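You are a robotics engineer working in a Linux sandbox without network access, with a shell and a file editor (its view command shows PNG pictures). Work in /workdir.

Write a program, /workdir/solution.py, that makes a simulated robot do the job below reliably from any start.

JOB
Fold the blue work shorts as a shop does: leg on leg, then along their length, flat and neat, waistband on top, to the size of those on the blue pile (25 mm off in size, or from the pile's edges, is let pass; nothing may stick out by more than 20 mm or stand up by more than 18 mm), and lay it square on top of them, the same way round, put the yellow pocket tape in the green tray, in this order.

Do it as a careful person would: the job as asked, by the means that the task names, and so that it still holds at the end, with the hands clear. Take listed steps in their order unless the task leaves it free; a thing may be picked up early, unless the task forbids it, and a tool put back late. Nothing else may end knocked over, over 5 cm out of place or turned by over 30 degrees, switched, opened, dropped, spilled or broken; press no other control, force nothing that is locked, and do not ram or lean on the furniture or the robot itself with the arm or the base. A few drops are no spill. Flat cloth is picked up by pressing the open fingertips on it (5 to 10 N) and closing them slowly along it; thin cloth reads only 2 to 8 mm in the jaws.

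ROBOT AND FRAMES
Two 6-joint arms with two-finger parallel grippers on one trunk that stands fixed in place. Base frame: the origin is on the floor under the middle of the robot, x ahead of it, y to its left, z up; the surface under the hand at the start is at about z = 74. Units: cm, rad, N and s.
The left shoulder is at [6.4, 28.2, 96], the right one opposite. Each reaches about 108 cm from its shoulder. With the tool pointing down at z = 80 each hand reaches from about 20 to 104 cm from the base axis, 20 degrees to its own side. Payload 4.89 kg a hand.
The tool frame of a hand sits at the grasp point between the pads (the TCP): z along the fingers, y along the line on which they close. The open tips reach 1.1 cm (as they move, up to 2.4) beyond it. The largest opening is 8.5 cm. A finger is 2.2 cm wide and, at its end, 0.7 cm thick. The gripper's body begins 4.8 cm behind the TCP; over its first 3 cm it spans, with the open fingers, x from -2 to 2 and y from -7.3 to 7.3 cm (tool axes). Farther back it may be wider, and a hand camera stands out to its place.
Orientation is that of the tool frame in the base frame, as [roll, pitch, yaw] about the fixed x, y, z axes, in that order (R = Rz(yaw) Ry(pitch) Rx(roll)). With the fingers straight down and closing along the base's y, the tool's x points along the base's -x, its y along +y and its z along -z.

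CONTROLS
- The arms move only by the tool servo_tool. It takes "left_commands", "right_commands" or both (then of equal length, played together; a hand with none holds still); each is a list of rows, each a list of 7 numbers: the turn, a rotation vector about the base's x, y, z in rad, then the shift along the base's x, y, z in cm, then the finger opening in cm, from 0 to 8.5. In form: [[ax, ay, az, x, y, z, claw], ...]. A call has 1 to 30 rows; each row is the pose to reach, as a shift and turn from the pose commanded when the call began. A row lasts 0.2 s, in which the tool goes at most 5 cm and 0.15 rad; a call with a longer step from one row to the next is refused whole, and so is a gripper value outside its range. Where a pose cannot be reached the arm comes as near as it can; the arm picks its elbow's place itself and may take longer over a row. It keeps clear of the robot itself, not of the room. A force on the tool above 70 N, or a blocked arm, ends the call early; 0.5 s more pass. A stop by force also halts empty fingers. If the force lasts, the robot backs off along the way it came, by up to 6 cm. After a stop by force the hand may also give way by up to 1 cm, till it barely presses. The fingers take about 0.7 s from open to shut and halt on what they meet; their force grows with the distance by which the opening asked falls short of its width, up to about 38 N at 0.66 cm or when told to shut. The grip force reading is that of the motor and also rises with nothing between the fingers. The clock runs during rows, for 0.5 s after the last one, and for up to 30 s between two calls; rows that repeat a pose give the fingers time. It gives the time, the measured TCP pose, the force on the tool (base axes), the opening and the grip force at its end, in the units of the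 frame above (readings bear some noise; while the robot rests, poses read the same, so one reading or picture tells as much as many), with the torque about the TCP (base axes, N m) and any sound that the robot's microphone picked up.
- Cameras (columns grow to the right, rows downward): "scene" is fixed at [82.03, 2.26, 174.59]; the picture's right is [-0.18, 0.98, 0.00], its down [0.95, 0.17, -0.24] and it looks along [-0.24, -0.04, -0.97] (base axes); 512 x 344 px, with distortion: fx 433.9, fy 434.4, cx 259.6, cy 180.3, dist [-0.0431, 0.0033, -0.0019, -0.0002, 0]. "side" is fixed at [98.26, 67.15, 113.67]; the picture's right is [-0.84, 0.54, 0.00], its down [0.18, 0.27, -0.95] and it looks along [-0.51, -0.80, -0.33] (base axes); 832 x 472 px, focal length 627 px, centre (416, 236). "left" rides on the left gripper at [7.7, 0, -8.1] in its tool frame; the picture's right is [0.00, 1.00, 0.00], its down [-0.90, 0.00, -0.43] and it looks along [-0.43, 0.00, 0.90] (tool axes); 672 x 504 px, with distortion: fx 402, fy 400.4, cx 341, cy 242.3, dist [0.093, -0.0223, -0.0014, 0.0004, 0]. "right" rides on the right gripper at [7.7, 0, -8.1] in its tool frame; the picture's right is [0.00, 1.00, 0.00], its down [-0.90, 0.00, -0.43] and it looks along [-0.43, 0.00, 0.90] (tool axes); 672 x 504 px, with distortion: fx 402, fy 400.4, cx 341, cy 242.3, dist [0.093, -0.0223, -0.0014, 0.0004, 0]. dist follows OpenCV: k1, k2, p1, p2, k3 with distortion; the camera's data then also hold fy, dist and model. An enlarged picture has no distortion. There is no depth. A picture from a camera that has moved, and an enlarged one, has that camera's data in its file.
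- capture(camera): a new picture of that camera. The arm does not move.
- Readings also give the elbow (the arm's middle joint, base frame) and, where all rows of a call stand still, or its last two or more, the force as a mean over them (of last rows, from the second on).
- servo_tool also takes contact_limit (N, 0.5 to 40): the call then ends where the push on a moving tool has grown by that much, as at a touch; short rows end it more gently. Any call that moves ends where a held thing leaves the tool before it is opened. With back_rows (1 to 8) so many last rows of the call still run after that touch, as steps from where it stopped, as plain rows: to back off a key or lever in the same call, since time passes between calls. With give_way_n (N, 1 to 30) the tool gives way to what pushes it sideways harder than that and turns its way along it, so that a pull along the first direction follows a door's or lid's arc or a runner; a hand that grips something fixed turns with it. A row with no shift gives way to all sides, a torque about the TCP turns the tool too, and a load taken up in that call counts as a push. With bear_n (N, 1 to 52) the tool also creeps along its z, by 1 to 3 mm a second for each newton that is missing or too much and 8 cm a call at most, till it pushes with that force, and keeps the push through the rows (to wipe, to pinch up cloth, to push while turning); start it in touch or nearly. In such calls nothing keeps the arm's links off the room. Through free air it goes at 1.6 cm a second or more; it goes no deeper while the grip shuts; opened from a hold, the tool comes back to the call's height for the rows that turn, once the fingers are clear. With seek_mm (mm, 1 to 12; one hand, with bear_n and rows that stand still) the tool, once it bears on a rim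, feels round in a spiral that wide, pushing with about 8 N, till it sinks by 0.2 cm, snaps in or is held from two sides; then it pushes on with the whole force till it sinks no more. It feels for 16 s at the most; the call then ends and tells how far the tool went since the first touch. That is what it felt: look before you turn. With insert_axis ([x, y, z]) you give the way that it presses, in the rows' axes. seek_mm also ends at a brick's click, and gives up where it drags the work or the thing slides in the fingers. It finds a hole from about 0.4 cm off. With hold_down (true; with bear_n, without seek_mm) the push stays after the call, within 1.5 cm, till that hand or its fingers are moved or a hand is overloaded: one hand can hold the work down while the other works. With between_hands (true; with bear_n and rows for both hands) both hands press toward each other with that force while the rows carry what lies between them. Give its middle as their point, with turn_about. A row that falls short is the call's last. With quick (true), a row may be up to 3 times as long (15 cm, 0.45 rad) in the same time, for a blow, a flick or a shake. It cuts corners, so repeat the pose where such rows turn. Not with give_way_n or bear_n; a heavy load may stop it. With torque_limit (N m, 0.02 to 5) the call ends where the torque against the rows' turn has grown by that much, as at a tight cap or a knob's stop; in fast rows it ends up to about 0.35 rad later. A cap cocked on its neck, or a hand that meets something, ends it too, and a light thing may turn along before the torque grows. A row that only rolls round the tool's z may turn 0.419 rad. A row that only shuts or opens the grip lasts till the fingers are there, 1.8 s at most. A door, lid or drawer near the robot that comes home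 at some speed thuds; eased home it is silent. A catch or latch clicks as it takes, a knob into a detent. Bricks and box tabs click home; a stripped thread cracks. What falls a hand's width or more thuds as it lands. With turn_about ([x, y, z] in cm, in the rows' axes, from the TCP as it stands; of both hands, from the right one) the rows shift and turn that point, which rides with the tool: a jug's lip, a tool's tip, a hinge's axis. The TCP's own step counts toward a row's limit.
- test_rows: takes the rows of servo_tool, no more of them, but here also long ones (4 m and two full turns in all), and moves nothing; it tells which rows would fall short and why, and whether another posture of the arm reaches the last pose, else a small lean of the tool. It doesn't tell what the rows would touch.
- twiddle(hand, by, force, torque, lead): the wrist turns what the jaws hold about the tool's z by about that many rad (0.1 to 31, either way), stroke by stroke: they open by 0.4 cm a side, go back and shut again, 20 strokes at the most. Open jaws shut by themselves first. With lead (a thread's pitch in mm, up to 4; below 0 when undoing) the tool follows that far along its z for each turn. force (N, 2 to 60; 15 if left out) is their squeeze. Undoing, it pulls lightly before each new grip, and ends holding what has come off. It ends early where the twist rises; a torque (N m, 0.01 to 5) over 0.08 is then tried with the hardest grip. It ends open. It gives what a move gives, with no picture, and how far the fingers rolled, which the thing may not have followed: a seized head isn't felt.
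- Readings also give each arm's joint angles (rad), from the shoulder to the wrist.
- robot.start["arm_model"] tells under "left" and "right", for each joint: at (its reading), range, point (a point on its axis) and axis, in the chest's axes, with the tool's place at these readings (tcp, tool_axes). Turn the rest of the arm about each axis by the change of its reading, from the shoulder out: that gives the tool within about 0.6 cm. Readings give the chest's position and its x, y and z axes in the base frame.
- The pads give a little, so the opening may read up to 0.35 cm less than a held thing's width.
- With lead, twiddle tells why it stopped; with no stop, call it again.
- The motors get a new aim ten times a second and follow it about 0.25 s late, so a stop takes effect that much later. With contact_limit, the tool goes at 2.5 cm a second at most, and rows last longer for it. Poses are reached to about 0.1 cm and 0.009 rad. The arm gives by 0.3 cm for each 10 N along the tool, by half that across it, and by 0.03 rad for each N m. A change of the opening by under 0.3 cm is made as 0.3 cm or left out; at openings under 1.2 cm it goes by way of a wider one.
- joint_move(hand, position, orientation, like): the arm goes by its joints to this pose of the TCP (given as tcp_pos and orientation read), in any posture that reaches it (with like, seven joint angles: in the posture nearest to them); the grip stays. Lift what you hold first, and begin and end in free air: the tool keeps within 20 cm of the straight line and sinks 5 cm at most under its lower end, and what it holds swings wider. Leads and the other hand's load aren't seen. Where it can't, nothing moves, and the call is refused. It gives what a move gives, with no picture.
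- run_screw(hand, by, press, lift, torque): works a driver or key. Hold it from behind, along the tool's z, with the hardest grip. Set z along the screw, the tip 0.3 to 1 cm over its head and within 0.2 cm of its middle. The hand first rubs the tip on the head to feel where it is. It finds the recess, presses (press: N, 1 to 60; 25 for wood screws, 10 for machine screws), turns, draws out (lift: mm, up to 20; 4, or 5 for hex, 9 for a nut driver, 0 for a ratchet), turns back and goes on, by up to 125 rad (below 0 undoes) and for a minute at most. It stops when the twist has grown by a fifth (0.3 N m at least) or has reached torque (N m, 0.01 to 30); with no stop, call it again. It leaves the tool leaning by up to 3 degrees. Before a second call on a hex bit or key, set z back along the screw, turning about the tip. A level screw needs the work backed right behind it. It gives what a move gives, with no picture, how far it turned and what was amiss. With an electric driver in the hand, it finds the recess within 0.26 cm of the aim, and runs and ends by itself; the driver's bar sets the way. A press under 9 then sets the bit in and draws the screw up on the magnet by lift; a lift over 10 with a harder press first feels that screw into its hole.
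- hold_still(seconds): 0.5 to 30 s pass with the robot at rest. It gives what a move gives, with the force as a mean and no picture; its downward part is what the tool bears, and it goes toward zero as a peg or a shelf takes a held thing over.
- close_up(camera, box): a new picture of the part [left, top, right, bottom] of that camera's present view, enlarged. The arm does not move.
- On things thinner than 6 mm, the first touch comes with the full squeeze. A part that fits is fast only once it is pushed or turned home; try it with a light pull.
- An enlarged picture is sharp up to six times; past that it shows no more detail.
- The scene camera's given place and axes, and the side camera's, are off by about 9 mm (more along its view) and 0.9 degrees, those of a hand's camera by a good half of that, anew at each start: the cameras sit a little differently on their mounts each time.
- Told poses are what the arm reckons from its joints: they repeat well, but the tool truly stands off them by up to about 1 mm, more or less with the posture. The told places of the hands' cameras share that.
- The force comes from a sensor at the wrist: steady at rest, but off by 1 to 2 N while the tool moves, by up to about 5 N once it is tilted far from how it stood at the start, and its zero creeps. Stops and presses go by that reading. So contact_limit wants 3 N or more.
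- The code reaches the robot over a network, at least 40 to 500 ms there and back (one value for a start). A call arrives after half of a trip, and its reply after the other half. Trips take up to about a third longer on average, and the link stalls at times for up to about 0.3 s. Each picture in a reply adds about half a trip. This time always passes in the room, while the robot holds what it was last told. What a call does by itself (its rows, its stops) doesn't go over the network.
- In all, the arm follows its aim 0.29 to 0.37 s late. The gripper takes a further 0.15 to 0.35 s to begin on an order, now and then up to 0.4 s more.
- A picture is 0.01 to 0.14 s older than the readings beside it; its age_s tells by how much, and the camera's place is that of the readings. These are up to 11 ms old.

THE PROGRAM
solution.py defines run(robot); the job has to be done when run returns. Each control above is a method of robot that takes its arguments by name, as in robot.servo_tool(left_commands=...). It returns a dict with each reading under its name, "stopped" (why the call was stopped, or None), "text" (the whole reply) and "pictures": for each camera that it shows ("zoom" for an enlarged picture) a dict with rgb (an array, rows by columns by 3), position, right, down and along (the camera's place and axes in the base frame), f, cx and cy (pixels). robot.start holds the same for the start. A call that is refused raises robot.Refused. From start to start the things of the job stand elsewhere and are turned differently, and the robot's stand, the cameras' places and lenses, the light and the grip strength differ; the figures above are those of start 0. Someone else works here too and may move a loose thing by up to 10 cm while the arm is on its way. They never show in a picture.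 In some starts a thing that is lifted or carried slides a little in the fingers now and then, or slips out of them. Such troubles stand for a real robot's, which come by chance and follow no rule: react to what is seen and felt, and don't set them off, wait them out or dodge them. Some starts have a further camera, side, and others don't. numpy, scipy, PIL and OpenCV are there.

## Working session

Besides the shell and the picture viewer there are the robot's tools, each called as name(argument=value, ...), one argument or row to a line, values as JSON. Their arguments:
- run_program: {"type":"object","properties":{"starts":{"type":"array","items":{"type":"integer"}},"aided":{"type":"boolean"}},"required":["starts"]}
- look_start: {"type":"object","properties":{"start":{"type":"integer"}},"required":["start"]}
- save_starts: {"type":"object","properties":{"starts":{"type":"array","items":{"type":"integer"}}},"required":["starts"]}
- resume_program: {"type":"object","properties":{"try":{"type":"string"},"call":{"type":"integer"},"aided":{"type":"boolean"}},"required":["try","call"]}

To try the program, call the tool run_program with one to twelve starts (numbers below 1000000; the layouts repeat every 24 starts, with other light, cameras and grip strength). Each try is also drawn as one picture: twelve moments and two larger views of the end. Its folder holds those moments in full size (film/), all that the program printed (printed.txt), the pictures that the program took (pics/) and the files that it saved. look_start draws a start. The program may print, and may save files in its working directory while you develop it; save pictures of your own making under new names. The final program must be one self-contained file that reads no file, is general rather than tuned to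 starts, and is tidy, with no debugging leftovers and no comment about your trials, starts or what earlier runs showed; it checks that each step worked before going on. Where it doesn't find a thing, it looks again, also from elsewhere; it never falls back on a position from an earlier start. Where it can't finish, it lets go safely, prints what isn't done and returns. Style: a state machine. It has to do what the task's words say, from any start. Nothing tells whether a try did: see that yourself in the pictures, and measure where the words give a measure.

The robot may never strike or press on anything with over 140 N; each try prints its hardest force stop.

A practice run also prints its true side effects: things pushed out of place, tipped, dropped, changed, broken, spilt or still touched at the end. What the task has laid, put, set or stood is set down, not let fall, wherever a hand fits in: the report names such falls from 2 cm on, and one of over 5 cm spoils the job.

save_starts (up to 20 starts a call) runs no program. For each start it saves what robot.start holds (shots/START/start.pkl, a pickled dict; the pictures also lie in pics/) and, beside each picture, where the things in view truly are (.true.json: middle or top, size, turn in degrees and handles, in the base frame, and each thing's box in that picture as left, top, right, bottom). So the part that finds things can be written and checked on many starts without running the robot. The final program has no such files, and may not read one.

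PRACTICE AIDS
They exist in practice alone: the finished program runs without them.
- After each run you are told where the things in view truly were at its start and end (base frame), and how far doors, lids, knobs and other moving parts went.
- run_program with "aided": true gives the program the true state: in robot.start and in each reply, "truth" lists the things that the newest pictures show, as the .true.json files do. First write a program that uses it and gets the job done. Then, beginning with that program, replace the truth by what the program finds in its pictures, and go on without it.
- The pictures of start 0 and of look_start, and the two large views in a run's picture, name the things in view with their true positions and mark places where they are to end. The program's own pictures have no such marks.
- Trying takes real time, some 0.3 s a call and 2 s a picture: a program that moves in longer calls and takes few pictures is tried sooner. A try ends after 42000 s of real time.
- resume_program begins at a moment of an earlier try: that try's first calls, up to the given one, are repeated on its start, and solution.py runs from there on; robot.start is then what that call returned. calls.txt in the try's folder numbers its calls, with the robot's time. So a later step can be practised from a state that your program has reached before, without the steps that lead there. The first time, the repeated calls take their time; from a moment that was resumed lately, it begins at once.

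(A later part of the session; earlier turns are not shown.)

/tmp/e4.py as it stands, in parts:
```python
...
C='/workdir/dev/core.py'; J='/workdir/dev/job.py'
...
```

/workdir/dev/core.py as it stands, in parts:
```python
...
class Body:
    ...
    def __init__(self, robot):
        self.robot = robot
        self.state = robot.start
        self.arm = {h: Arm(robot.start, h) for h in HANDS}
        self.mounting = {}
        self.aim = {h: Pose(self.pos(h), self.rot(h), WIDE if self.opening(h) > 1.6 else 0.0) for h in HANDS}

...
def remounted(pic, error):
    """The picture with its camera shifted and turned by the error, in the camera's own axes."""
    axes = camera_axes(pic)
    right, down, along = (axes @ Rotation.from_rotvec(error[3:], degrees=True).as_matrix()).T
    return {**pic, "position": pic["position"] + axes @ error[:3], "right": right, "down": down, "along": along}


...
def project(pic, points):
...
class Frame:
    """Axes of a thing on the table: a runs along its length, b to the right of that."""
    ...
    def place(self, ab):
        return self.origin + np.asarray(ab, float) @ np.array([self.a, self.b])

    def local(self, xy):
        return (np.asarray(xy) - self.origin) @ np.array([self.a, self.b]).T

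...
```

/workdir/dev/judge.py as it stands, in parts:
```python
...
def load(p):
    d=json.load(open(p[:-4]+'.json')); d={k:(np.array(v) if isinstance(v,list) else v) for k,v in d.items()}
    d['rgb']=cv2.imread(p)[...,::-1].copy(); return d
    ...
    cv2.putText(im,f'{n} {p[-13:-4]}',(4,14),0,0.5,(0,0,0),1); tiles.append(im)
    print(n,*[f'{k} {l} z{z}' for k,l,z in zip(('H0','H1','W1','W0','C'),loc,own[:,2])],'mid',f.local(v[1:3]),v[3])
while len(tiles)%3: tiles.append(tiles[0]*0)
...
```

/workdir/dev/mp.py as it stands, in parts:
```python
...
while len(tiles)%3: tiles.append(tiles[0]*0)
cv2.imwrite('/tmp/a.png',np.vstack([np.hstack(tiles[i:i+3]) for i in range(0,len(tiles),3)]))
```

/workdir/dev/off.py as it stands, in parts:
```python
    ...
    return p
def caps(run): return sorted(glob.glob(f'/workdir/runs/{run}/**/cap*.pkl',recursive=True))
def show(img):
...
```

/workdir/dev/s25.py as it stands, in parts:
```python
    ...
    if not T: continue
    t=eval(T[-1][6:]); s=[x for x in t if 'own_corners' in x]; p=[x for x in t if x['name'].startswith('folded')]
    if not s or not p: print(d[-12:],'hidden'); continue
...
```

run_program(
  starts=[289,290,291,292,293,294,296,298,300,301,303,304],
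  aided=true,
)

```text
start 289: the program ran to its end; ended at 272 s after 126 calls; force stops 0; side effects: none; picture: runs/025_start289/film.png
truly, at the start (base frame, cm): blue work shorts middle [76.9, -0.3, 76.6], its own corners (two of the hem, then the upper outer ends) [[79.4, 7.3, 74.1], [80.6, -10.3, 74.1], [76.3, 0.7, 76.1], [79.3, 1.8, 76.8]], the middle of its top edge [80.8, 6.9, 76.4], 21% lying open; yellow pocket tape middle [72.4, 29.3, 75.4], turned -16.0 degrees; green tray top [60.5, -41.0, 74.4], turned -90.0 degrees; green tray middle [60.5, -41.0, 75.2], turned -90.0 degrees; folded blue work shorts middle [87.7, -41.3, 76.4], turned -101.0 degrees; folded blue work shorts middle [87.4, -40.4, 74.8], turned -104.0 degrees
truly, at the end (base frame, cm): blue work shorts middle [86.4, -39.6, 78.1], its own corners (two of the hem, then the upper outer ends) [[90.3, -57.3, 77.0], [88.3, -54.7, 77.3], [99.9, -46.4, 79.1], [100.3, -47.6, 77.7]], the middle of its top edge [104.2, -30.3, 77.2], 32% lying open; yellow pocket tape middle [60.4, -40.9, 75.8], turned -10.0 degrees; green tray top [60.5, -41.0, 74.4], turned -90.0 degrees; green tray middle [60.5, -41.0, 75.2], turned -90.0 degrees; folded blue work shorts middle [87.7, -41.3, 76.4], turned -101.0 degrees; folded blue work shorts middle [87.4, -40.4, 74.8], turned -104.0 degrees
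doubled FOLD C [0.1, 0.0, 74.2] W [-0.3, 16.7, 76.3] [0.5, 17.7, 74.6] H [-44.7, 29.3, 75.4] [-46.0, 28.5, 76.9] top 78.2 box [[-45.9
skew 0.1
FLING 1 FLING C [27.0, -0.4, 77.2] W [28.6, 14.4, 79.5] [26.8, 16.3, 77.6] H [18.7, 28.2, 77.4] [15.6, 28.0, 77.3] top 82.9 box [[8.2,
FLING 2 FLING C [27.8, -1.1, 76.8] W [28.6, 14.8, 79.5] [28.7, 16.2, 77.0] H [19.0, 27.7, 77.4] [15.7, 27.2, 77.3] top 82.6 box [[8.7,
FLING 3 FLING C [29.4, -0.5, 76.4] W [30.3, 15.3, 78.5] [29.3, 16.5, 75.2] H [20.7, 28.0, 77.1] [18.3, 27.1, 77.3] top 82.4 box [[8.0,
FLING 4 FLING C [28.0, -0.6, 77.0] W [28.6, 15.3, 79.6] [27.9, 16.5, 77.0] H [19.9, 28.4, 77.4] [17.1, 27.3, 77.3] top 82.3 box [[8.8,
FLING 5 FLING C [28.5, -0.6, 76.7] W [29.0, 15.6, 79.4] [29.0, 16.7, 76.4] H [19.5, 28.4, 77.5] [16.3, 27.0, 77.3] top 82.3 box [[7.3,
FLING 6 STACK C [29.9, -0.2, 76.2] W [30.5, 16.0, 77.8] [29.2, 16.9, 74.6] H [21.0, 28.2, 77.0] [18.9, 27.1, 77.3] top 82.3 box [[8.5,
STACK 6 SMOOTH C [27.3, 0.9, 77.2] W [26.5, 17.3, 80.0] [27.3, 18.6, 77.8] H [19.3, 29.7, 77.3] [17.6, 27.8, 77.4] top 80.7 box [[0.8, 
SMOOTH 6 CHECK_STACK C [27.4, 0.9, 77.2] W [26.7, 17.5, 79.1] [27.3, 18.6, 77.7] H [19.7, 30.3, 77.0] [17.2, 28.2, 77.3] top 79.8 box [[0.8, 
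SURVEY CALIBRATE PARK_TAPE PARK_TAPE PARK_TAPE INSPECT LIFT_HEAP TAKE_TAIL SPREAD INSPECT REGRIP SPREAD INSPECT LEG_ON_LEG LAY_DOUBLED CHECK_LEGS FOLD FLING FLING FLING FLING FLING FLING STACK SMOOTH CHECK_STACK STOW_TAPE CHECK_TAPE t 272

start 290: the program ran to its end; ended at 278 s after 123 calls; force stops 0; side effects: none; picture: runs/025_start290/film.png
truly, at the start (base frame, cm): blue work shorts middle [91.5, 17.5, 76.6], its own corners (two of the hem, then the upper outer ends) [[93.6, 25.3, 74.1], [95.9, 7.8, 74.1], [90.9, 18.5, 76.1], [93.8, 19.7, 76.8]], the middle of its top edge [94.9, 24.9, 76.4], 21% lying open; yellow pocket tape middle [86.3, 52.1, 75.4], turned -92.0 degrees; green tray top [70.5, -26.0, 74.4], turned -90.0 degrees; green tray middle [70.5, -26.0, 75.2], turned -90.0 degrees
truly, at the end (base frame, cm): blue work shorts middle [91.3, -20.6, 78.2], its own corners (two of the hem, then the upper outer ends) [[104.3, -32.4, 78.2], [104.3, -32.1, 77.3], [104.7, -23.0, 79.6], [105.9, -24.1, 77.6]], the middle of its top edge [102.4, -6.6, 77.3], 29% lying open; yellow pocket tape middle [70.5, -25.9, 75.8], turned -93.0 degrees; green tray top [70.5, -26.0, 74.4], turned -90.0 degrees; green tray middle [70.5, -26.0, 75.2], turned -90.0 degrees; folded blue work shorts middle [93.7, -22.2, 76.4], turned -73.0 degrees; folded blue work shorts middle [92.7, -21.4, 74.8], turned -76.0 degrees
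doubled FOLD C [-0.3, 1.8, 74.1] W [-2.7, 17.6, 77.0] [-1.7, 19.4, 74.7] H [-35.9, 26.9, 62.2] [-41.3, 23.9, 61.9] top 77.8 box [[-40
skew 1.2
FLING 1 FLING C [31.9, 2.2, 74.1] W [31.2, 17.9, 78.5] [30.8, 19.8, 74.7] H [28.2, 27.6, 74.9] [26.8, 25.2, 74.2] top 82.4 box [[8.5, 
FLING 2 FLING C [31.9, 2.2, 74.1] W [31.3, 17.9, 78.3] [30.9, 20.0, 74.5] H [28.3, 27.4, 74.9] [26.8, 27.0, 74.2] top 82.3 box [[8.5, 
FLING 3 FLING C [31.1, 2.6, 74.1] W [31.3, 18.0, 78.5] [30.5, 19.7, 74.8] H [27.6, 27.5, 74.7] [24.5, 24.8, 74.1] top 82.5 box [[8.4, 
FLING 4 FLING C [31.9, 2.2, 74.1] W [31.4, 18.1, 78.3] [30.8, 20.0, 74.5] H [28.1, 27.2, 74.9] [26.8, 27.0, 74.1] top 82.4 box [[8.5, 
FLING 5 FLING C [31.8, 2.3, 74.1] W [31.3, 18.3, 78.3] [30.6, 20.2, 74.6] H [28.1, 27.3, 74.9] [26.9, 26.9, 74.1] top 82.4 box [[8.5, 
FLING 6 STACK C [28.9, 2.6, 74.1] W [31.1, 18.1, 78.3] [29.0, 20.0, 74.1] H [27.3, 27.4, 74.7] [24.6, 25.0, 74.1] top 82.4 box [[8.5, 
STACK 6 SMOOTH C [26.6, 3.0, 77.3] W [23.9, 18.8, 80.4] [24.9, 20.8, 77.6] H [21.1, 28.3, 78.2] [21.1, 28.0, 77.3] top 81.2 box [[0.6, 
SMOOTH 6 CHECK_STACK C [26.6, 3.0, 77.3] W [24.1, 19.4, 79.6] [24.9, 20.8, 77.6] H [21.0, 28.3, 78.2] [21.1, 28.0, 77.3] top 80.2 box [[0.3, 
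SURVEY CALIBRATE PARK_TAPE PARK_TAPE PARK_TAPE INSPECT LIFT_HEAP TAKE_TAIL SPREAD INSPECT REGRIP SPREAD INSPECT LEG_ON_LEG LAY_DOUBLED CHECK_LEGS FOLD FLING FLING FLING FLING FLING FLING STACK SMOOTH CHECK_STACK STOW_TAPE CHECK_TAPE t 278

start 291: the program ran to its end; ended at 320 s after 137 calls; force stops 0; side effects: none; picture: runs/025_start291/film.png
truly, at the start (base frame, cm): blue work shorts middle [76.5, -0.6, 76.6], its own corners (two of the hem, then the upper outer ends) [[80.3, 6.5, 74.1], [78.5, -11.1, 74.1], [76.2, 0.5, 76.1], [79.3, 1.0, 76.8]], the middle of its top edge [81.5, 5.8, 76.4], 21% lying open; yellow pocket tape middle [70.3, 31.2, 75.4], turned 158.0 degrees; green tray top [55.5, -36.0, 74.4], turned -90.0 degrees; green tray middle [55.5, -36.0, 75.2], turned -90.0 degrees; folded blue work shorts middle [85.7, -34.5, 76.4], turned -90.0 degrees; folded blue work shorts middle [84.9, -34.6, 74.8], turned -93.0 degrees
truly, at the end (base frame, cm): blue work shorts middle [84.1, -32.3, 78.2], its own corners (two of the hem, then the upper outer ends) [[90.9, -49.3, 78.7], [91.1, -48.3, 77.3], [98.5, -35.8, 79.3], [99.7, -37.1, 78.1]], the middle of its top edge [98.6, -19.4, 77.6], 31% lying open; yellow pocket tape middle [55.5, -36.2, 75.8], turned 174.0 degrees; green tray top [55.5, -36.0, 74.4], turned -90.0 degrees; green tray middle [55.5, -36.0, 75.2], turned -90.0 degrees; folded blue work shorts middle [85.7, -34.5, 76.4], turned -90.0 degrees; folded blue work shorts middle [84.9, -34.6, 74.8], turned -93.0 degrees
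doubled INSPECT C [0.1, -0.2, 74.7] W [-0.4, 16.7, 77.1] [0.9, 16.6, 74.6] H [-44.4, 32.6, 74.2] [-46.8, 29.5, 76.1] top 78.3 box [[-46.
doubled FOLD C [-0.1, -0.3, 74.7] W [-0.1, 16.6, 76.7] [0.5, 17.1, 74.6] H [-44.6, 30.6, 74.1] [-45.7, 28.5, 75.3] top 77.6 box [[-44
skew 0.0
FLING 1 STACK C [32.3, -0.5, 74.4] W [33.5, 15.7, 76.1] [33.9, 17.0, 74.7] H [24.8, 29.2, 75.0] [22.2, 27.7, 74.7] top 82.5 box [[8.0,
STACK 1 SMOOTH C [26.3, 0.2, 77.6] W [26.4, 16.6, 79.4] [27.6, 17.9, 78.1] H [18.8, 30.1, 79.0] [19.3, 29.2, 77.3] top 80.4 box [[0.6, 
SMOOTH 1 CHECK_STACK C [26.4, 0.2, 77.6] W [26.5, 16.6, 79.3] [27.7, 17.9, 78.1] H [19.1, 30.2, 78.7] [19.3, 29.2, 77.3] top 80.4 box [[0.5, 
SURVEY CALIBRATE PARK_TAPE PARK_TAPE PARK_TAPE INSPECT LIFT_HEAP TAKE_TAIL SPREAD INSPECT REGRIP SPREAD INSPECT LEG_ON_LEG LAY_DOUBLED CHECK_LEGS INSPECT LIFT_HEAP TAKE_TAIL SPREAD INSPECT LEG_ON_LEG LAY_DOUBLED CHECK_LEGS FOLD FLING STACK SMOOTH CHECK_STACK STOW_TAPE CHECK_TAPE t 319

start 292: the program ran to its end; ended at 263 s after 110 calls; force stops 0; side effects: none; picture: runs/025_start292/film.png
truly, at the start (base frame, cm): blue work shorts middle [77.9, 15.9, 76.6], its own corners (two of the hem, then the upper outer ends) [[79.2, 23.9, 74.1], [83.2, 6.8, 74.1], [77.2, 16.9, 76.1], [80.0, 18.4, 76.8]], the middle of its top edge [80.6, 23.7, 76.4], 21% lying open; yellow pocket tape middle [68.1, 47.7, 75.4], turned 123.0 degrees; green tray top [60.5, -26.0, 74.4], turned -90.0 degrees; green tray middle [60.5, -26.0, 75.2], turned -90.0 degrees
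truly, at the end (base frame, cm): blue work shorts middle [89.0, -19.7, 78.1], its own corners (two of the hem, then the upper outer ends) [[94.2, -37.9, 78.1], [97.2, -34.8, 77.8], [101.2, -26.8, 79.6], [103.0, -26.3, 77.6]], the middle of its top edge [105.2, -9.3, 77.8], 31% lying open; yellow pocket tape middle [60.4, -26.5, 75.8], turned 118.0 degrees; green tray top [60.5, -26.0, 74.4], turned -90.0 degrees; green tray middle [60.5, -26.0, 75.2], turned -90.0 degrees; folded blue work shorts middle [90.3, -21.4, 76.4], turned -95.0 degrees; folded blue work shorts middle [89.6, -20.8, 74.8], turned -98.0 degrees
PARK_TAPE: the tape is not in the fingers
doubled FOLD C [-0.1, 0.4, 74.9] W [-1.7, 18.9, 76.4] [0.0, 17.5, 74.3] H [-45.8, 30.4, 74.9] [-47.9, 28.4, 75.0] top 77.3 box [[-46.
skew 0.3
FLING 1 STACK C [33.0, 1.3, 74.7] W [31.8, 19.0, 76.9] [32.1, 18.2, 74.1] H [22.8, 28.5, 74.1] [24.7, 25.8, 74.2] top 82.6 box [[9.1, 
STACK 1 SMOOTH C [27.2, 2.0, 77.9] W [24.8, 19.6, 80.1] [26.7, 19.1, 77.6] H [19.1, 31.2, 78.2] [21.6, 27.9, 78.1] top 80.5 box [[0.0, 
SMOOTH 1 CHECK_STACK C [27.3, 1.9, 77.8] W [25.0, 19.7, 79.6] [26.7, 19.1, 77.6] H [19.1, 31.4, 78.1] [21.7, 28.1, 77.8] top 79.9 box [[0.0, 
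SURVEY CALIBRATE PARK_TAPE PARK_TAPE PARK_TAPE PARK_TAPE INSPECT LIFT_HEAP TAKE_TAIL SPREAD INSPECT REGRIP SPREAD INSPECT LEG_ON_LEG LAY_DOUBLED CHECK_LEGS FOLD FLING STACK SMOOTH CHECK_STACK STOW_TAPE CHECK_TAPE t 263

start 293: the program ran to its end; ended at 228 s after 107 calls; force stops 0; side effects: none; picture: runs/025_start293/film.png
truly, at the start (base frame, cm): blue work shorts middle [88.6, 5.3, 76.6], its own corners (two of the hem, then the upper outer ends) [[91.0, 13.0, 74.1], [92.5, -4.6, 74.1], [88.0, 6.3, 76.1], [91.0, 7.4, 76.8]], the middle of its top edge [92.3, 12.6, 76.4], 21% lying open; yellow pocket tape middle [63.4, 27.9, 75.4], turned 45.0 degrees; green tray top [65.5, -36.0, 74.4], turned -90.0 degrees; green tray middle [65.5, -36.0, 75.2], turned -90.0 degrees
truly, at the end (base frame, cm): blue work shorts middle [88.4, -30.4, 78.2], its own corners (two of the hem, then the upper outer ends) [[94.2, -46.1, 77.5], [97.8, -43.8, 78.1], [102.4, -33.9, 79.0], [104.4, -33.5, 78.0]], the middle of its top edge [101.3, -16.2, 77.7], 31% lying open; yellow pocket tape middle [65.5, -35.8, 75.8], turned 57.0 degrees; green tray top [65.5, -36.0, 74.4], turned -90.0 degrees; green tray middle [65.5, -36.0, 75.2], turned -90.0 degrees; folded blue work shorts middle [90.5, -31.8, 76.4], turned -84.0 degrees; folded blue work shorts middle [89.8, -31.6, 74.8], turned -86.0 degrees
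doubled FOLD C [-0.1, 0.8, 74.4] W [-1.2, 17.8, 77.0] [0.0, 18.1, 74.7] H [-41.8, 28.0, 76.2] [-47.9, 27.6, 75.5] top 78.0 box [[-46.
skew 0.5
FLING 1 STACK C [32.5, 0.4, 74.8] W [32.4, 17.1, 77.2] [33.5, 17.6, 74.6] H [22.1, 28.5, 76.8] [25.8, 27.1, 75.2] top 82.8 box [[7.6, 
STACK 1 SMOOTH C [26.4, 1.1, 77.8] W [25.2, 18.1, 79.8] [27.5, 18.5, 78.1] H [15.4, 29.2, 77.4] [19.6, 28.3, 78.3] top 81.0 box [[0.4, 
SMOOTH 1 CHECK_STACK C [26.4, 1.1, 77.7] W [25.4, 18.8, 79.0] [27.5, 18.6, 78.0] H [15.9, 29.9, 77.5] [19.7, 28.1, 78.1] top 79.9 box [[0.2, 
SURVEY CALIBRATE PARK_TAPE PARK_TAPE PARK_TAPE INSPECT LIFT_HEAP TAKE_TAIL SPREAD INSPECT REGRIP SPREAD INSPECT LEG_ON_LEG LAY_DOUBLED CHECK_LEGS FOLD FLING STACK SMOOTH CHECK_STACK STOW_TAPE CHECK_TAPE t 228

start 294: the program ran to its end; ended at 311 s after 138 calls; force stops 0; side effects: none; picture: runs/025_start294/film.png
truly, at the start (base frame, cm): blue work shorts middle [46.7, 5.7, 76.6], its own corners (two of the hem, then the upper outer ends) [[48.0, 13.7, 74.1], [52.0, -3.4, 74.1], [46.0, 6.7, 76.1], [48.8, 8.2, 76.8]], the middle of its top edge [49.4, 13.5, 76.4], 21% lying open; yellow pocket tape middle [48.3, 32.2, 75.4], turned -77.0 degrees; green tray top [30.5, -31.0, 74.4], turned -90.0 degrees; folded blue work shorts middle [58.4, -33.8, 76.4], turned -78.0 degrees; folded blue work shorts middle [57.9, -33.3, 74.8], turned -81.0 degrees; green tray middle [30.5, -31.0, 75.2], turned -90.0 degrees
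truly, at the end (base frame, cm): blue work shorts middle [56.1, -32.3, 78.2], its own corners (two of the hem, then the upper outer ends) [[62.8, -45.8, 78.5], [64.8, -48.4, 77.4], [71.4, -31.6, 80.0], [70.2, -31.6, 77.3]], the middle of its top edge [66.8, -15.5, 77.5], 32% lying open; yellow pocket tape middle [30.0, -30.8, 75.8], turned -84.0 degrees; green tray top [30.5, -31.0, 74.4], turned -90.0 degrees; green tray middle [30.5, -31.0, 75.2], turned -90.0 degrees; folded blue work shorts middle [58.4, -33.8, 76.4], turned -78.0 degrees; folded blue work shorts middle [57.9, -33.3, 74.8], turned -81.0 degrees
PARK_TAPE: the tape is not in the fingers
doubled INSPECT C [-0.2, 0.1, 74.6] W [-0.7, 17.7, 76.7] [0.7, 16.9, 74.3] H [-41.0, 29.9, 75.5] [-45.5, 28.3, 74.8] top 77.8 box [[-46.
doubled FOLD C [-0.7, -1.3, 74.6] W [0.8, 15.6, 76.7] [0.6, 16.0, 74.4] H [-40.3, 28.9, 74.7] [-43.7, 31.4, 75.4] top 78.0 box [[-46.
skew 0.0
FLING 1 STACK C [28.8, -0.6, 74.9] W [33.4, 14.9, 76.4] [24.8, 15.7, 77.5] H [22.9, 28.1, 77.5] [21.5, 30.4, 74.1] top 82.4 box [[8.3,
STACK 1 SMOOTH C [25.0, -1.0, 77.5] W [26.4, 14.6, 81.9] [24.5, 15.7, 77.3] H [15.6, 28.0, 78.7] [16.9, 31.1, 77.4] top 82.9 box [[0.4,
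SMOOTH 1 CHECK_STACK C [25.2, -0.9, 77.5] W [26.7, 15.8, 80.0] [25.5, 15.6, 77.3] H [15.6, 28.1, 78.5] [17.0, 31.0, 77.4] top 80.8 box [[0.3,
SURVEY CALIBRATE PARK_TAPE PARK_TAPE PARK_TAPE INSPECT LIFT_HEAP TAKE_TAIL SPREAD INSPECT REGRIP SPREAD INSPECT LEG_ON_LEG LAY_DOUBLED CHECK_LEGS INSPECT LIFT_HEAP TAKE_TAIL SPREAD INSPECT LEG_ON_LEG LAY_DOUBLED CHECK_LEGS FOLD FLING STACK SMOOTH CHECK_STACK STOW_TAPE CHECK_TAPE t 310

start 296: the program ran to its end; ended at 226 s after 104 calls; force stops 0; side effects: none; picture: runs/025_start296/film.png
truly, at the start (base frame, cm): blue work shorts middle [84.7, -3.9, 76.6], its own corners (two of the hem, then the upper outer ends) [[92.3, -1.2, 74.1], [79.2, -12.9, 74.1], [85.2, -2.8, 76.1], [87.9, -4.5, 76.8]], the middle of its top edge [92.8, -2.5, 76.4], 21% lying open; yellow pocket tape middle [91.8, 33.6, 75.4], turned 160.0 degrees; green tray top [42.1, -15.2, 74.4], turned -135.0 degrees; folded blue work shorts middle [60.2, -34.6, 76.4], turned -127.0 degrees; folded blue work shorts middle [59.9, -33.9, 74.8], turned -129.0 degrees; green tray middle [42.1, -15.2, 75.2], turned -135.0 degrees
truly, at the end (base frame, cm): blue work shorts middle [60.3, -32.4, 78.2], its own corners (two of the hem, then the upper outer ends) [[56.3, -50.6, 79.3], [55.0, -50.8, 77.5], [67.4, -45.4, 79.4], [70.7, -43.7, 77.2]], the middle of its top edge [79.6, -31.5, 79.1], 32% lying open; yellow pocket tape middle [41.6, -15.6, 75.8], turned -169.0 degrees; green tray top [42.1, -15.2, 74.4], turned -135.0 degrees; green tray middle [42.1, -15.2, 75.2], turned -135.0 degrees; folded blue work shorts middle [60.2, -34.6, 76.4], turned -127.0 degrees; folded blue work shorts middle [59.9, -33.9, 74.8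], turned -129.0 degrees
doubled FOLD C [0.1, 0.8, 76.2] W [-0.9, 18.4, 77.4] [-0.0, 16.9, 74.5] H [-41.8, 26.8, 67.9] [-45.4, 28.3, 68.7] top 78.4 box [[-45.
skew 1.2
FLING 1 STACK C [33.2, 0.6, 76.1] W [32.7, 18.3, 77.5] [27.7, 15.0, 74.7] H [27.2, 29.2, 76.7] [25.3, 28.4, 75.1] top 82.8 box [[8.3, 
STACK 1 SMOOTH C [27.1, 1.8, 79.9] W [25.3, 19.1, 80.6] [27.3, 16.4, 77.2] H [19.7, 30.1, 79.5] [18.8, 31.1, 78.0] top 81.2 box [[1.1, 
SMOOTH 1 CHECK_STACK C [27.2, 1.2, 79.1] W [25.6, 19.6, 79.4] [27.3, 16.3, 77.2] H [19.8, 30.4, 79.3] [18.8, 31.3, 77.5] top 80.1 box [[1.1, 
SURVEY CALIBRATE PARK_TAPE PARK_TAPE INSPECT LIFT_HEAP TAKE_TAIL SPREAD INSPECT REGRIP SPREAD INSPECT LEG_ON_LEG LAY_DOUBLED CHECK_LEGS FOLD FLING STACK SMOOTH CHECK_STACK STOW_TAPE CHECK_TAPE t 226

start 298: the program ran to its end; ended at 213 s after 98 calls; force stops 0; side effects: none; picture: runs/025_start298/film.png
truly, at the start (base frame, cm): blue work shorts middle [81.2, -0.5, 76.6], its own corners (two of the hem, then the upper outer ends) [[83.9, 7.1, 74.1], [84.9, -10.5, 74.1], [80.7, 0.6, 76.1], [83.7, 1.6, 76.8]], the middle of its top edge [85.2, 6.7, 76.4], 21% lying open; yellow pocket tape middle [58.6, 14.7, 75.4], turned 87.0 degrees; green tray top [60.5, -41.0, 74.4], turned -90.0 degrees; green tray middle [60.5, -41.0, 75.2], turned -90.0 degrees; folded blue work shorts middle [84.1, -39.6, 76.4], turned -98.0 degrees; folded blue work shorts middle [83.5, -38.8, 74.8], turned -100.0 degrees
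truly, at the end (base frame, cm): blue work shorts middle [83.0, -37.8, 78.1], its own corners (two of the hem, then the upper outer ends) [[87.6, -56.1, 78.4], [88.9, -52.4, 78.3], [96.0, -44.8, 79.0], [97.5, -45.3, 78.0]], the middle of its top edge [99.4, -27.7, 77.6], 31% lying open; yellow pocket tape middle [60.4, -41.0, 75.8], turned 86.0 degrees; green tray top [60.5, -41.0, 74.4], turned -90.0 degrees; green tray middle [60.5, -41.0, 75.2], turned -90.0 degrees; folded blue work shorts middle [84.1, -39.6, 76.4], turned -98.0 degrees; folded blue work shorts middle [83.5, -38.8, 74.8], turned -100.0 degrees
doubled FOLD C [0.5, 1.6, 74.4] W [-1.2, 18.4, 76.5] [0.2, 18.5, 74.4] H [-44.9, 30.2, 75.9] [-47.0, 26.6, 75.4] top 77.7 box [[-46.0
skew 0.3
FLING 1 STACK C [33.3, 1.0, 74.5] W [32.7, 17.6, 76.4] [33.6, 18.4, 74.7] H [22.7, 27.8, 74.1] [23.9, 26.4, 74.9] top 82.4 box [[8.3, 
STACK 1 SMOOTH C [27.3, 1.7, 77.6] W [25.5, 18.3, 79.8] [27.4, 19.3, 78.1] H [18.8, 31.0, 78.6] [19.8, 27.6, 78.5] top 80.8 box [[0.4, 
SMOOTH 1 CHECK_STACK C [27.3, 1.7, 77.6] W [25.9, 19.1, 79.0] [27.4, 19.4, 78.0] H [18.9, 31.3, 78.4] [19.7, 27.5, 78.3] top 79.7 box [[0.4, 
SURVEY CALIBRATE PARK_TAPE PARK_TAPE INSPECT LIFT_HEAP TAKE_TAIL SPREAD INSPECT REGRIP SPREAD INSPECT LEG_ON_LEG LAY_DOUBLED CHECK_LEGS FOLD FLING STACK SMOOTH CHECK_STACK STOW_TAPE CHECK_TAPE t 213

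start 300: the program ran to its end; ended at 435 s after 184 calls; force stops 0; side effects: none; picture: runs/025_start300/film.png
truly, at the start (base frame, cm): blue work shorts middle [78.3, 5.8, 76.6], its own corners (two of the hem, then the upper outer ends) [[80.3, 13.7, 74.1], [82.9, -3.8, 74.1], [77.7, 6.8, 76.1], [80.6, 8.1, 76.8]], the middle of its top edge [81.6, 13.3, 76.4], 21% lying open; yellow pocket tape middle [63.5, 36.3, 75.4], turned 55.0 degrees; green tray top [55.5, -36.0, 74.4], turned -90.0 degrees; green tray middle [55.5, -36.0, 75.2], turned -90.0 degrees; folded blue work shorts middle [82.1, -37.1, 76.4], turned -108.0 degrees; folded blue work shorts middle [82.4, -35.8, 74.8], turned -110.0 degrees
truly, at the end (base frame, cm): blue work shorts middle [81.8, -34.2, 78.2], its own corners (two of the hem, then the upper outer ends) [[84.1, -51.4, 77.9], [80.3, -50.1, 77.3], [94.7, -42.4, 79.5], [95.3, -42.8, 77.6]], the middle of its top edge [100.0, -26.0, 77.9], 32% lying open; yellow pocket tape middle [55.4, -35.9, 75.8], turned 56.0 degrees; green tray top [55.5, -36.0, 74.4], turned -90.0 degrees; green tray middle [55.5, -36.0, 75.2], turned -90.0 degrees; folded blue work shorts middle [82.1, -37.1, 76.4], turned -108.0 degrees; folded blue work shorts middle [82.4, -35.8, 74.8], turned -110.0 degrees
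doubled INSPECT C [-0.5, -1.1, 74.2] W [0.3, 15.8, 76.5] [0.9, 16.1, 74.4] H [-43.0, 32.9, 74.2] [-45.2, 29.5, 75.9] top 77.9 box [[-46.
doubled FOLD C [-0.0, -0.4, 74.6] W [0.1, 16.0, 76.9] [-0.3, 17.0, 74.7] H [-46.3, 28.0, 74.9] [-44.4, 28.2, 77.7] top 77.7 box [[-45
skew 0.9
FLING 1 STACK C [33.5, -1.5, 74.8] W [34.1, 15.4, 76.5] [33.5, 15.5, 74.2] H [23.8, 26.6, 74.7] [18.1, 27.1, 77.3] top 82.8 box [[8.7,
STACK 1 SMOOTH C [27.2, -0.6, 77.9] W [26.9, 16.0, 80.5] [28.2, 16.8, 77.8] H [19.9, 28.2, 78.3] [16.0, 28.4, 77.3] top 81.2 box [[0.4,
SMOOTH 1 CHECK_STACK C [27.2, -0.6, 77.9] W [27.3, 16.6, 79.5] [28.0, 16.8, 77.6] H [20.0, 28.5, 77.9] [16.0, 28.4, 77.3] top 80.6 box [[0.4,
SURVEY CALIBRATE PARK_TAPE PARK_TAPE PARK_TAPE INSPECT LIFT_HEAP TAKE_TAIL SPREAD INSPECT REGRIP SPREAD INSPECT LEG_ON_LEG LAY_DOUBLED CHECK_LEGS INSPECT LIFT_HEAP TAKE_TAIL SPREAD INSPECT REGRIP SPREAD INSPECT REGRIP SPREAD INSPECT REGRIP LIFT_HEAP TAKE_TAIL SPREAD INSPECT REGRIP SPREAD INSPECT LEG_ON_LEG LAY_DOUBLED CHECK_LEGS FOLD FLING STACK SMOOTH CHECK_STACK STOW_TAPE CHECK_TAPE t 435

start 301: the program ran to its end; ended at 224 s after 102 calls; force stops 0; side effects: none; picture: runs/025_start301/film.png
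truly, at the start (base frame, cm): blue work shorts middle [81.3, 4.3, 76.6], its own corners (two of the hem, then the upper outer ends) [[81.6, 12.3, 74.1], [87.8, -4.2, 74.1], [80.5, 5.1, 76.1], [83.1, 7.0, 76.8]], the middle of its top edge [83.0, 12.3, 76.4], 21% lying open; yellow pocket tape middle [54.1, 13.7, 75.4], turned 41.0 degrees; green tray top [55.5, -36.0, 74.4], turned -90.0 degrees; green tray middle [55.5, -36.0, 75.2], turned -90.0 degrees; folded blue work shorts middle [84.9, -35.3, 76.4], turned -98.0 degrees; folded blue work shorts middle [84.4, -34.5, 74.8], turned -100.0 degrees
truly, at the end (base frame, cm): blue work shorts middle [83.7, -33.0, 78.1], its own corners (two of the hem, then the upper outer ends) [[86.6, -49.3, 77.6], [91.2, -45.4, 77.4], [95.6, -40.8, 79.4], [98.5, -39.7, 78.3]], the middle of its top edge [99.8, -22.3, 78.5], 31% lying open; yellow pocket tape middle [55.4, -35.8, 75.8], turned 41.0 degrees; green tray top [55.5, -36.0, 74.4], turned -90.0 degrees; green tray middle [55.5, -36.0, 75.2], turned -90.0 degrees; folded blue work shorts middle [84.9, -35.3, 76.4], turned -98.0 degrees; folded blue work shorts middle [84.4, -34.5, 74.8], turned -100.0 degrees
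PARK_TAPE: the tape is not in the fingers
doubled FOLD C [-0.1, 0.2, 75.2] W [-1.4, 18.7, 77.1] [0.6, 17.5, 74.7] H [-42.6, 29.7, 75.6] [-47.7, 26.5, 75.4] top 77.8 box [[-46.
skew 0.0
FLING 1 STACK C [33.1, 0.1, 75.7] W [32.1, 18.6, 77.0] [33.6, 17.3, 74.8] H [22.7, 28.1, 75.9] [25.0, 23.2, 76.5] top 82.8 box [[9.2, 
STACK 1 SMOOTH C [26.6, 0.7, 78.8] W [24.8, 19.1, 80.2] [27.7, 18.1, 78.4] H [17.3, 29.3, 78.1] [21.4, 24.6, 77.4] top 80.9 box [[0.7, 
SMOOTH 1 CHECK_STACK C [26.7, 0.7, 78.5] W [25.0, 19.6, 79.4] [27.7, 18.1, 78.3] H [17.2, 29.2, 77.6] [21.2, 24.7, 77.4] top 79.7 box [[0.8, 
SURVEY CALIBRATE PARK_TAPE PARK_TAPE PARK_TAPE INSPECT LIFT_HEAP TAKE_TAIL SPREAD INSPECT REGRIP SPREAD INSPECT LEG_ON_LEG LAY_DOUBLED CHECK_LEGS FOLD FLING STACK SMOOTH CHECK_STACK STOW_TAPE CHECK_TAPE t 224

start 303: the program ran to its end; ended at 364 s after 169 calls; force stops 0; side effects: none; picture: runs/025_start303/film.png
truly, at the start (base frame, cm): blue work shorts middle [74.2, 2.3, 76.6], its own corners (two of the hem, then the upper outer ends) [[77.2, 9.8, 74.1], [77.4, -7.8, 74.1], [73.8, 3.4, 76.1], [76.8, 4.3, 76.8]], the middle of its top edge [78.5, 9.3, 76.4], 21% lying open; yellow pocket tape middle [61.9, 26.0, 75.4], turned -39.0 degrees; green tray top [60.5, -36.0, 74.4], turned -90.0 degrees; green tray middle [60.5, -36.0, 75.2], turned -90.0 degrees; folded blue work shorts middle [82.1, -30.8, 76.4], turned -89.0 degrees; folded blue work shorts middle [81.3, -31.0, 74.8], turned -92.0 degrees
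truly, at the end (base frame, cm): blue work shorts middle [80.5, -28.8, 78.2], its own corners (two of the hem, then the upper outer ends) [[87.1, -45.9, 77.8], [88.2, -44.0, 77.3], [94.2, -35.1, 79.7], [95.3, -33.2, 77.6]], the middle of its top edge [95.3, -17.3, 78.3], 30% lying open; yellow pocket tape middle [60.6, -35.5, 75.8], turned -31.0 degrees; green tray top [60.5, -36.0, 74.4], turned -90.0 degrees; green tray middle [60.5, -36.0, 75.2], turned -90.0 degrees; folded blue work shorts middle [82.1, -30.8, 76.4], turned -89.0 degrees; folded blue work shorts middle [81.3, -31.0, 74.8], turned -92.0 degrees
doubled FOLD C [0.4, 1.8, 74.5] W [-0.4, 18.5, 76.2] [-0.8, 19.1, 74.3] H [-42.6, 22.4, 75.9] [-46.7, 26.9, 75.4] top 77.4 box [[-43.
skew 1.2
FLING 1 STACK C [34.2, 1.9, 74.5] W [33.5, 18.2, 76.7] [32.7, 19.1, 74.5] H [23.8, 25.0, 76.9] [23.1, 27.9, 74.7] top 82.5 box [[7.1, 
STACK 1 SMOOTH C [28.4, 2.6, 77.5] W [26.4, 18.8, 80.1] [26.7, 20.0, 78.0] H [17.0, 25.8, 77.7] [17.8, 29.4, 78.5] top 80.9 box [[-0.9,
SMOOTH 1 CHECK_STACK C [28.4, 2.6, 77.4] W [26.5, 19.2, 79.7] [26.7, 20.0, 77.9] H [17.2, 25.7, 77.8] [17.8, 30.1, 78.4] top 79.9 box [[-1.0,
doubled FOLD C [-0.4, 0.9, 75.4] W [-0.7, 18.5, 76.8] [-0.4, 16.0, 74.5] H [-45.2, 29.7, 75.4] [-47.8, 28.6, 75.5] top 77.2 box [[-45
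skew 0.3
FLING 1 STACK C [33.0, 1.5, 76.4] W [33.0, 18.6, 77.3] [32.5, 16.7, 74.7] H [25.3, 29.1, 75.2] [25.1, 27.1, 74.1] top 82.7 box [[7.4, 
STACK 1 SMOOTH C [26.7, 1.9, 78.7] W [25.6, 19.3, 80.7] [26.9, 17.4, 78.2] H [18.7, 30.3, 78.2] [19.8, 28.6, 77.3] top 80.9 box [[-0.6,
SMOOTH 1 CHECK_STACK C [26.8, 1.9, 78.3] W [25.8, 19.7, 79.7] [26.9, 17.8, 77.6] H [18.7, 30.5, 77.8] [19.8, 28.6, 77.3] top 79.9 box [[-0.6,
r().run()
         ~~~~~~~~~~~^^
  File "solution.py", line 1217, in run
    state = self.step(state) if self.visits[state] <= self.MOST_VISITS else State.GIVE_UP
            ~~~~~~~~~^^^^^^^
  File "solution.py", line 1765, in step
    nxt = super().step(state)
  File "solution.py", line 1731, in step
    try: nxt = super().step(state)
               ~~~~~~~~~~~~^^^^^^^
  File "solution.py", line 1229, in step
    return getattr(self, state.name.lower())()
           ~~~~~~~~~~~~~~~~~~~~~~~~~~~~~~~~~^^
  File "solution.py", line 1374, in check_tape
    self.undone.remove("put the tape in the tray")
    ~~~~~~~~~~~~~~~~~~^^^^^^^^^^^^^^^^^^^^^^^^^^^^
ValueError: list.remove(x): x not in list

SURVEY CALIBRATE PARK_TAPE PARK_TAPE INSPECT LIFT_HEAP TAKE_TAIL SPREAD INSPECT REGRIP SPREAD INSPECT LEG_ON_LEG LAY_DOUBLED CHECK_LEGS FOLD FLING STACK SMOOTH CHECK_STACK UNSTACK TAKE_TAIL SPREAD INSPECT REGRIP SPREAD INSPECT REGRIP SPREAD INSPECT LEG_ON_LEG LAY_DOUBLED CHECK_LEGS FOLD FLING STACK SMOOTH CHECK_STACK STOW_TAPE CHECK_TAPE t 362

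start 304: the program ran to its end; ended at 347 s after 161 calls; force stops 0; side effects: none; picture: runs/025_start304/film.png
truly, at the start (base frame, cm): blue work shorts middle [74.3, 0.9, 76.6], its own corners (two of the hem, then the upper outer ends) [[78.2, 7.9, 74.1], [76.1, -9.6, 74.1], [74.0, 2.0, 76.1], [77.1, 2.5, 76.8]], the middle of its top edge [79.4, 7.2, 76.4], 21% lying open; yellow pocket tape middle [67.5, 37.8, 75.4], turned 29.0 degrees; green tray top [60.5, -41.0, 74.4], turned -90.0 degrees; green tray middle [60.5, -41.0, 75.2], turned -90.0 degrees
truly, at the end (base frame, cm): blue work shorts middle [85.8, -39.5, 78.3], its own corners (two of the hem, then the upper outer ends) [[89.1, -55.9, 78.7], [81.6, -53.0, 77.3], [100.3, -46.8, 79.7], [98.6, -47.2, 77.5]], the middle of its top edge [103.5, -30.7, 77.2], 31% lying open; yellow pocket tape middle [60.5, -41.1, 75.8], turned 29.0 degrees; green tray top [60.5, -41.0, 74.4], turned -90.0 degrees; green tray middle [60.5, -41.0, 75.2], turned -90.0 degrees; folded blue work shorts middle [87.1, -42.6, 76.4], turned -106.0 degrees; folded blue work shorts middle [87.2, -41.4, 74.8], turned -109.0 degrees
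doubled INSPECT C [-0.5, -0.3, 74.4] W [-0.4, 17.1, 76.7] [0.6, 16.6, 74.3] H [-44.3, 31.7, 74.9] [-47.2, 27.3, 76.7] top 78.1 box [[-45
doubled FOLD C [-1.0, 0.1, 74.3] W [0.4, 16.6, 76.2] [-1.8, 16.8, 74.3] H [-44.5, 27.2, 74.1] [-44.6, 30.8, 77.3] top 78.4 box [[-45.
skew 0.2
FLING 1 STACK C [27.1, -0.9, 76.8] W [29.7, 14.6, 79.2] [27.6, 15.7, 77.2] H [20.3, 27.3, 78.8] [11.6, 27.7, 77.3] top 83.2 box [[6.4,
STACK 1 SMOOTH C [25.5, -0.5, 77.2] W [27.2, 15.6, 80.2] [25.9, 16.6, 77.6] H [19.6, 27.7, 78.8] [11.5, 27.5, 77.3] top 81.2 box [[1.0,
SMOOTH 1 CHECK_STACK C [25.4, -0.6, 77.2] W [27.4, 15.7, 79.7] [25.9, 16.6, 77.5] H [19.5, 27.8, 78.7] [11.5, 27.4, 77.3] top 80.4 box [[0.9,
SURVEY CALIBRATE PARK_TAPE PARK_TAPE PARK_TAPE INSPECT LIFT_HEAP TAKE_TAIL SPREAD INSPECT REGRIP SPREAD INSPECT LEG_ON_LEG LAY_DOUBLED CHECK_LEGS INSPECT LIFT_HEAP TAKE_TAIL SPREAD INSPECT REGRIP SPREAD INSPECT REGRIP SPREAD INSPECT LEG_ON_LEG LAY_DOUBLED CHECK_LEGS FOLD FLING STACK SMOOTH CHECK_STACK STOW_TAPE CHECK_TAPE t 347
```

```bash
cd /workdir/dev; cat > judge2.py <<'EOF'
"""top views of the stack in the true pile frame, for aided dev runs"""
import sys,glob,pickle,ast,numpy as np,cv2
import core as C
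np.set_printoptions(precision=1,suppress=True,linewidth=200)
tiles=[]
for run in sys.argv[1].split(','):
  for d in sorted(glob.glob(f'../runs/{run}*')):
    caps=[pickle.load(open(p,'rb')) for p in sorted(glob.glob(d+'/cap*.pkl'))]
    caps=[p for p in caps if p['tag']=='CHECK_STACK' and p['camera']=='right']
    for p in caps:
      p['rgb']=cv2.imdecode(p['rgb'],1); p=C.remounted(p,p['mounting']); T=p['truth']
      s=[t for t in T if 'own_corners' in t][0]; pl=[t for t in T if t['name'].startswith('folded') and t['centre'][2]>76][0]
      f=C.Frame(C.Frame(pl['centre'][:2],pl['yaw']+90).place((-13.6,-15.5)),pl['yaw']+90)
      own=np.array(s['own_corners']+[s['neck']])
      S=10; a,b=np.meshgrid(np.arange(33,-5,-1/S),np.arange(-5,36,1/S),indexing='ij')
      px,_=C.project(p,np.dstack([f.place(np.dstack([a,b])),np.full(a.shape,78.6)]))
      im=cv2.remap(p['rgb'][...,::-1],px,None,cv2.INTER_CUBIC); g=im.astype(np.float32); m=np.median(g[150:250,100:200]); im=np.uint8(np.clip(130+(g-m)*130/m*1.3,0,255))
      q=lambda ab:np.int32(np.c_[(np.array(ab)[:,1]+5)*S,(33-np.array(ab)[:,0])*S])
      cv2.polylines(im,[q(C.PILE_OUTLINE)],True,(0,255,255),1)
      loc=f.local(own[:,:2])
      for pt in q(loc): cv2.circle(im,tuple(map(int,pt)),3,(0,0,255),-1)
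      cv2.putText(im,f'{d[-3:]} top {s["top_z"]}',(4,14),0,0.5,(0,0,0),1); tiles.append(im)
      print(d[-3:],*[f'{k} {l} z{z}' for k,l,z in zip(('H0','H1','W1','W0','C'),loc,own[:,2])],'top',s['top_z'],'box',f.local(np.array(s['corners'])[:,:2]).round(1).tolist())
while len(tiles)%4: tiles.append(tiles[0]*0)
cv2.imwrite('/tmp/a.png',np.vstack([np.hstack(tiles[i:i+4]) for i in range(0,len(tiles),4)]))
EOF
python3 judge2.py 025
```

```text
289 H0 [19.2 30.7] z77.0 H1 [16.7 28.5] z77.3 W1 [26.5 18.2] z79.1 W0 [27.2 19.3] z77.7 C [27.7  1.6] z77.2 top 79.8 box [[0.4, 28.9], [19.8, 31.7], [27.7, 0.8], [0.5, 0.3]]
290 H0 [20.8 28.4] z78.2 H1 [20.8 28.1] z77.3 W1 [23.9 19.5] z79.6 W0 [24.7 20.9] z77.6 C [26.5  3.1] z77.3 top 80.2 box [[0.2, 0.1], [-0.2, 26.4], [20.8, 28.4], [26.4, 2.3]]
291 H0 [18.8 30.3] z78.7 H1 [19.  29.3] z77.3 W1 [26.4 16.8] z79.3 W0 [27.6 18.1] z78.1 C [26.5  0.4] z77.6 top 80.4 box [[0.6, 0.2], [-0.4, 26.0], [18.9, 31.2], [26.4, -0.5]]
292 H0 [18.9 31.6] z78.1 H1 [21.6 28.2] z77.8 W1 [24.9 19.9] z79.6 W0 [26.7 19.3] z77.6 C [27.4  2.1] z77.8 top 79.9 box [[-0.1, 26.7], [18.9, 31.6], [27.4, 2.1], [0.5, 0.1]]
293 H0 [15.8 30.1] z77.5 H1 [19.6 28.2] z78.1 W1 [25.2 18.8] z79.0 W0 [27.2 18.6] z78.0 C [26.   1.1] z77.7 top 79.9 box [[-0.3, 0.4], [0.9, 28.5], [19.3, 29.2], [25.9, 0.7]]
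294 H0 [15.4 28.2] z78.5 H1 [16.8 31.1] z77.4 W1 [26.8 16.1] z80.0 W0 [25.6 15.8] z77.3 C [25.6 -0.7] z77.5 top 80.8 box [[0.6, 0.5], [0.2, 29.3], [16.4, 32.2], [25.3, -1.4]]
296 H0 [20.1 30.6] z79.3 H1 [19.2 31.6] z77.5 W1 [25.8 19.8] z79.4 W0 [27.5 16.4] z77.2 C [27.2  1.3] z79.1 top 80.1 box [[1.1, -0.0], [-0.5, 27.7], [19.2, 31.6], [27.2, 0.5]]
298 H0 [19.4 31.4] z78.4 H1 [20.1 27.5] z78.3 W1 [26.1 19. ] z79.0 W0 [27.7 19.3] z78.0 C [27.1  1.6] z77.6 top 79.7 box [[0.8, 27.6], [19.4, 31.5], [27.0, 0.9], [0.3, 0.9]]
300 H0 [19.9 28.5] z77.9 H1 [15.9 28.4] z77.3 W1 [27.2 16.6] z79.5 W0 [27.9 16.8] z77.6 C [27.2 -0.6] z77.9 top 80.6 box [[0.3, 27.7], [19.4, 29.5], [27.0, -0.8], [1.1, 0.6]]
301 H0 [17.2 29.1] z77.6 H1 [21.2 24.6] z77.4 W1 [25.  19.5] z79.4 W0 [27.7 18. ] z78.3 C [26.5  0.6] z78.5 top 79.7 box [[0.9, 28.0], [20.1, 27.8], [26.5, 0.6], [0.4, -0.0]]
303 H0 [16.9 25.9] z77.8 H1 [17.4 30.3] z78.4 W1 [26.3 19.5] z79.7 W0 [26.5 20.3] z77.9 C [28.6  3. ] z77.4 top 79.9 box [[-1.3, 26.1], [17.4, 30.3], [28.7, 2.3], [1.6, -0.5]]
303 H0 [18.3 30.7] z77.8 H1 [19.5 28.8] z77.3 W1 [25.6 20. ] z79.7 W0 [26.8 18.1] z77.6 C [27.   2.2] z78.3 top 79.9 box [[-0.9, 26.4], [19.3, 30.0], [26.8, 1.6], [0.9, 0.3]]
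304 H0 [19.2 27.7] z78.7 H1 [11.2 27. ] z77.3 W1 [27.4 15.9] z79.7 W0 [25.9 16.8] z77.5 C [26.1 -0.5] z77.2 top 80.4 box [[0.5, 28.0], [19.3, 28.5], [26.4, -1.1], [0.5, 1.0]]
```

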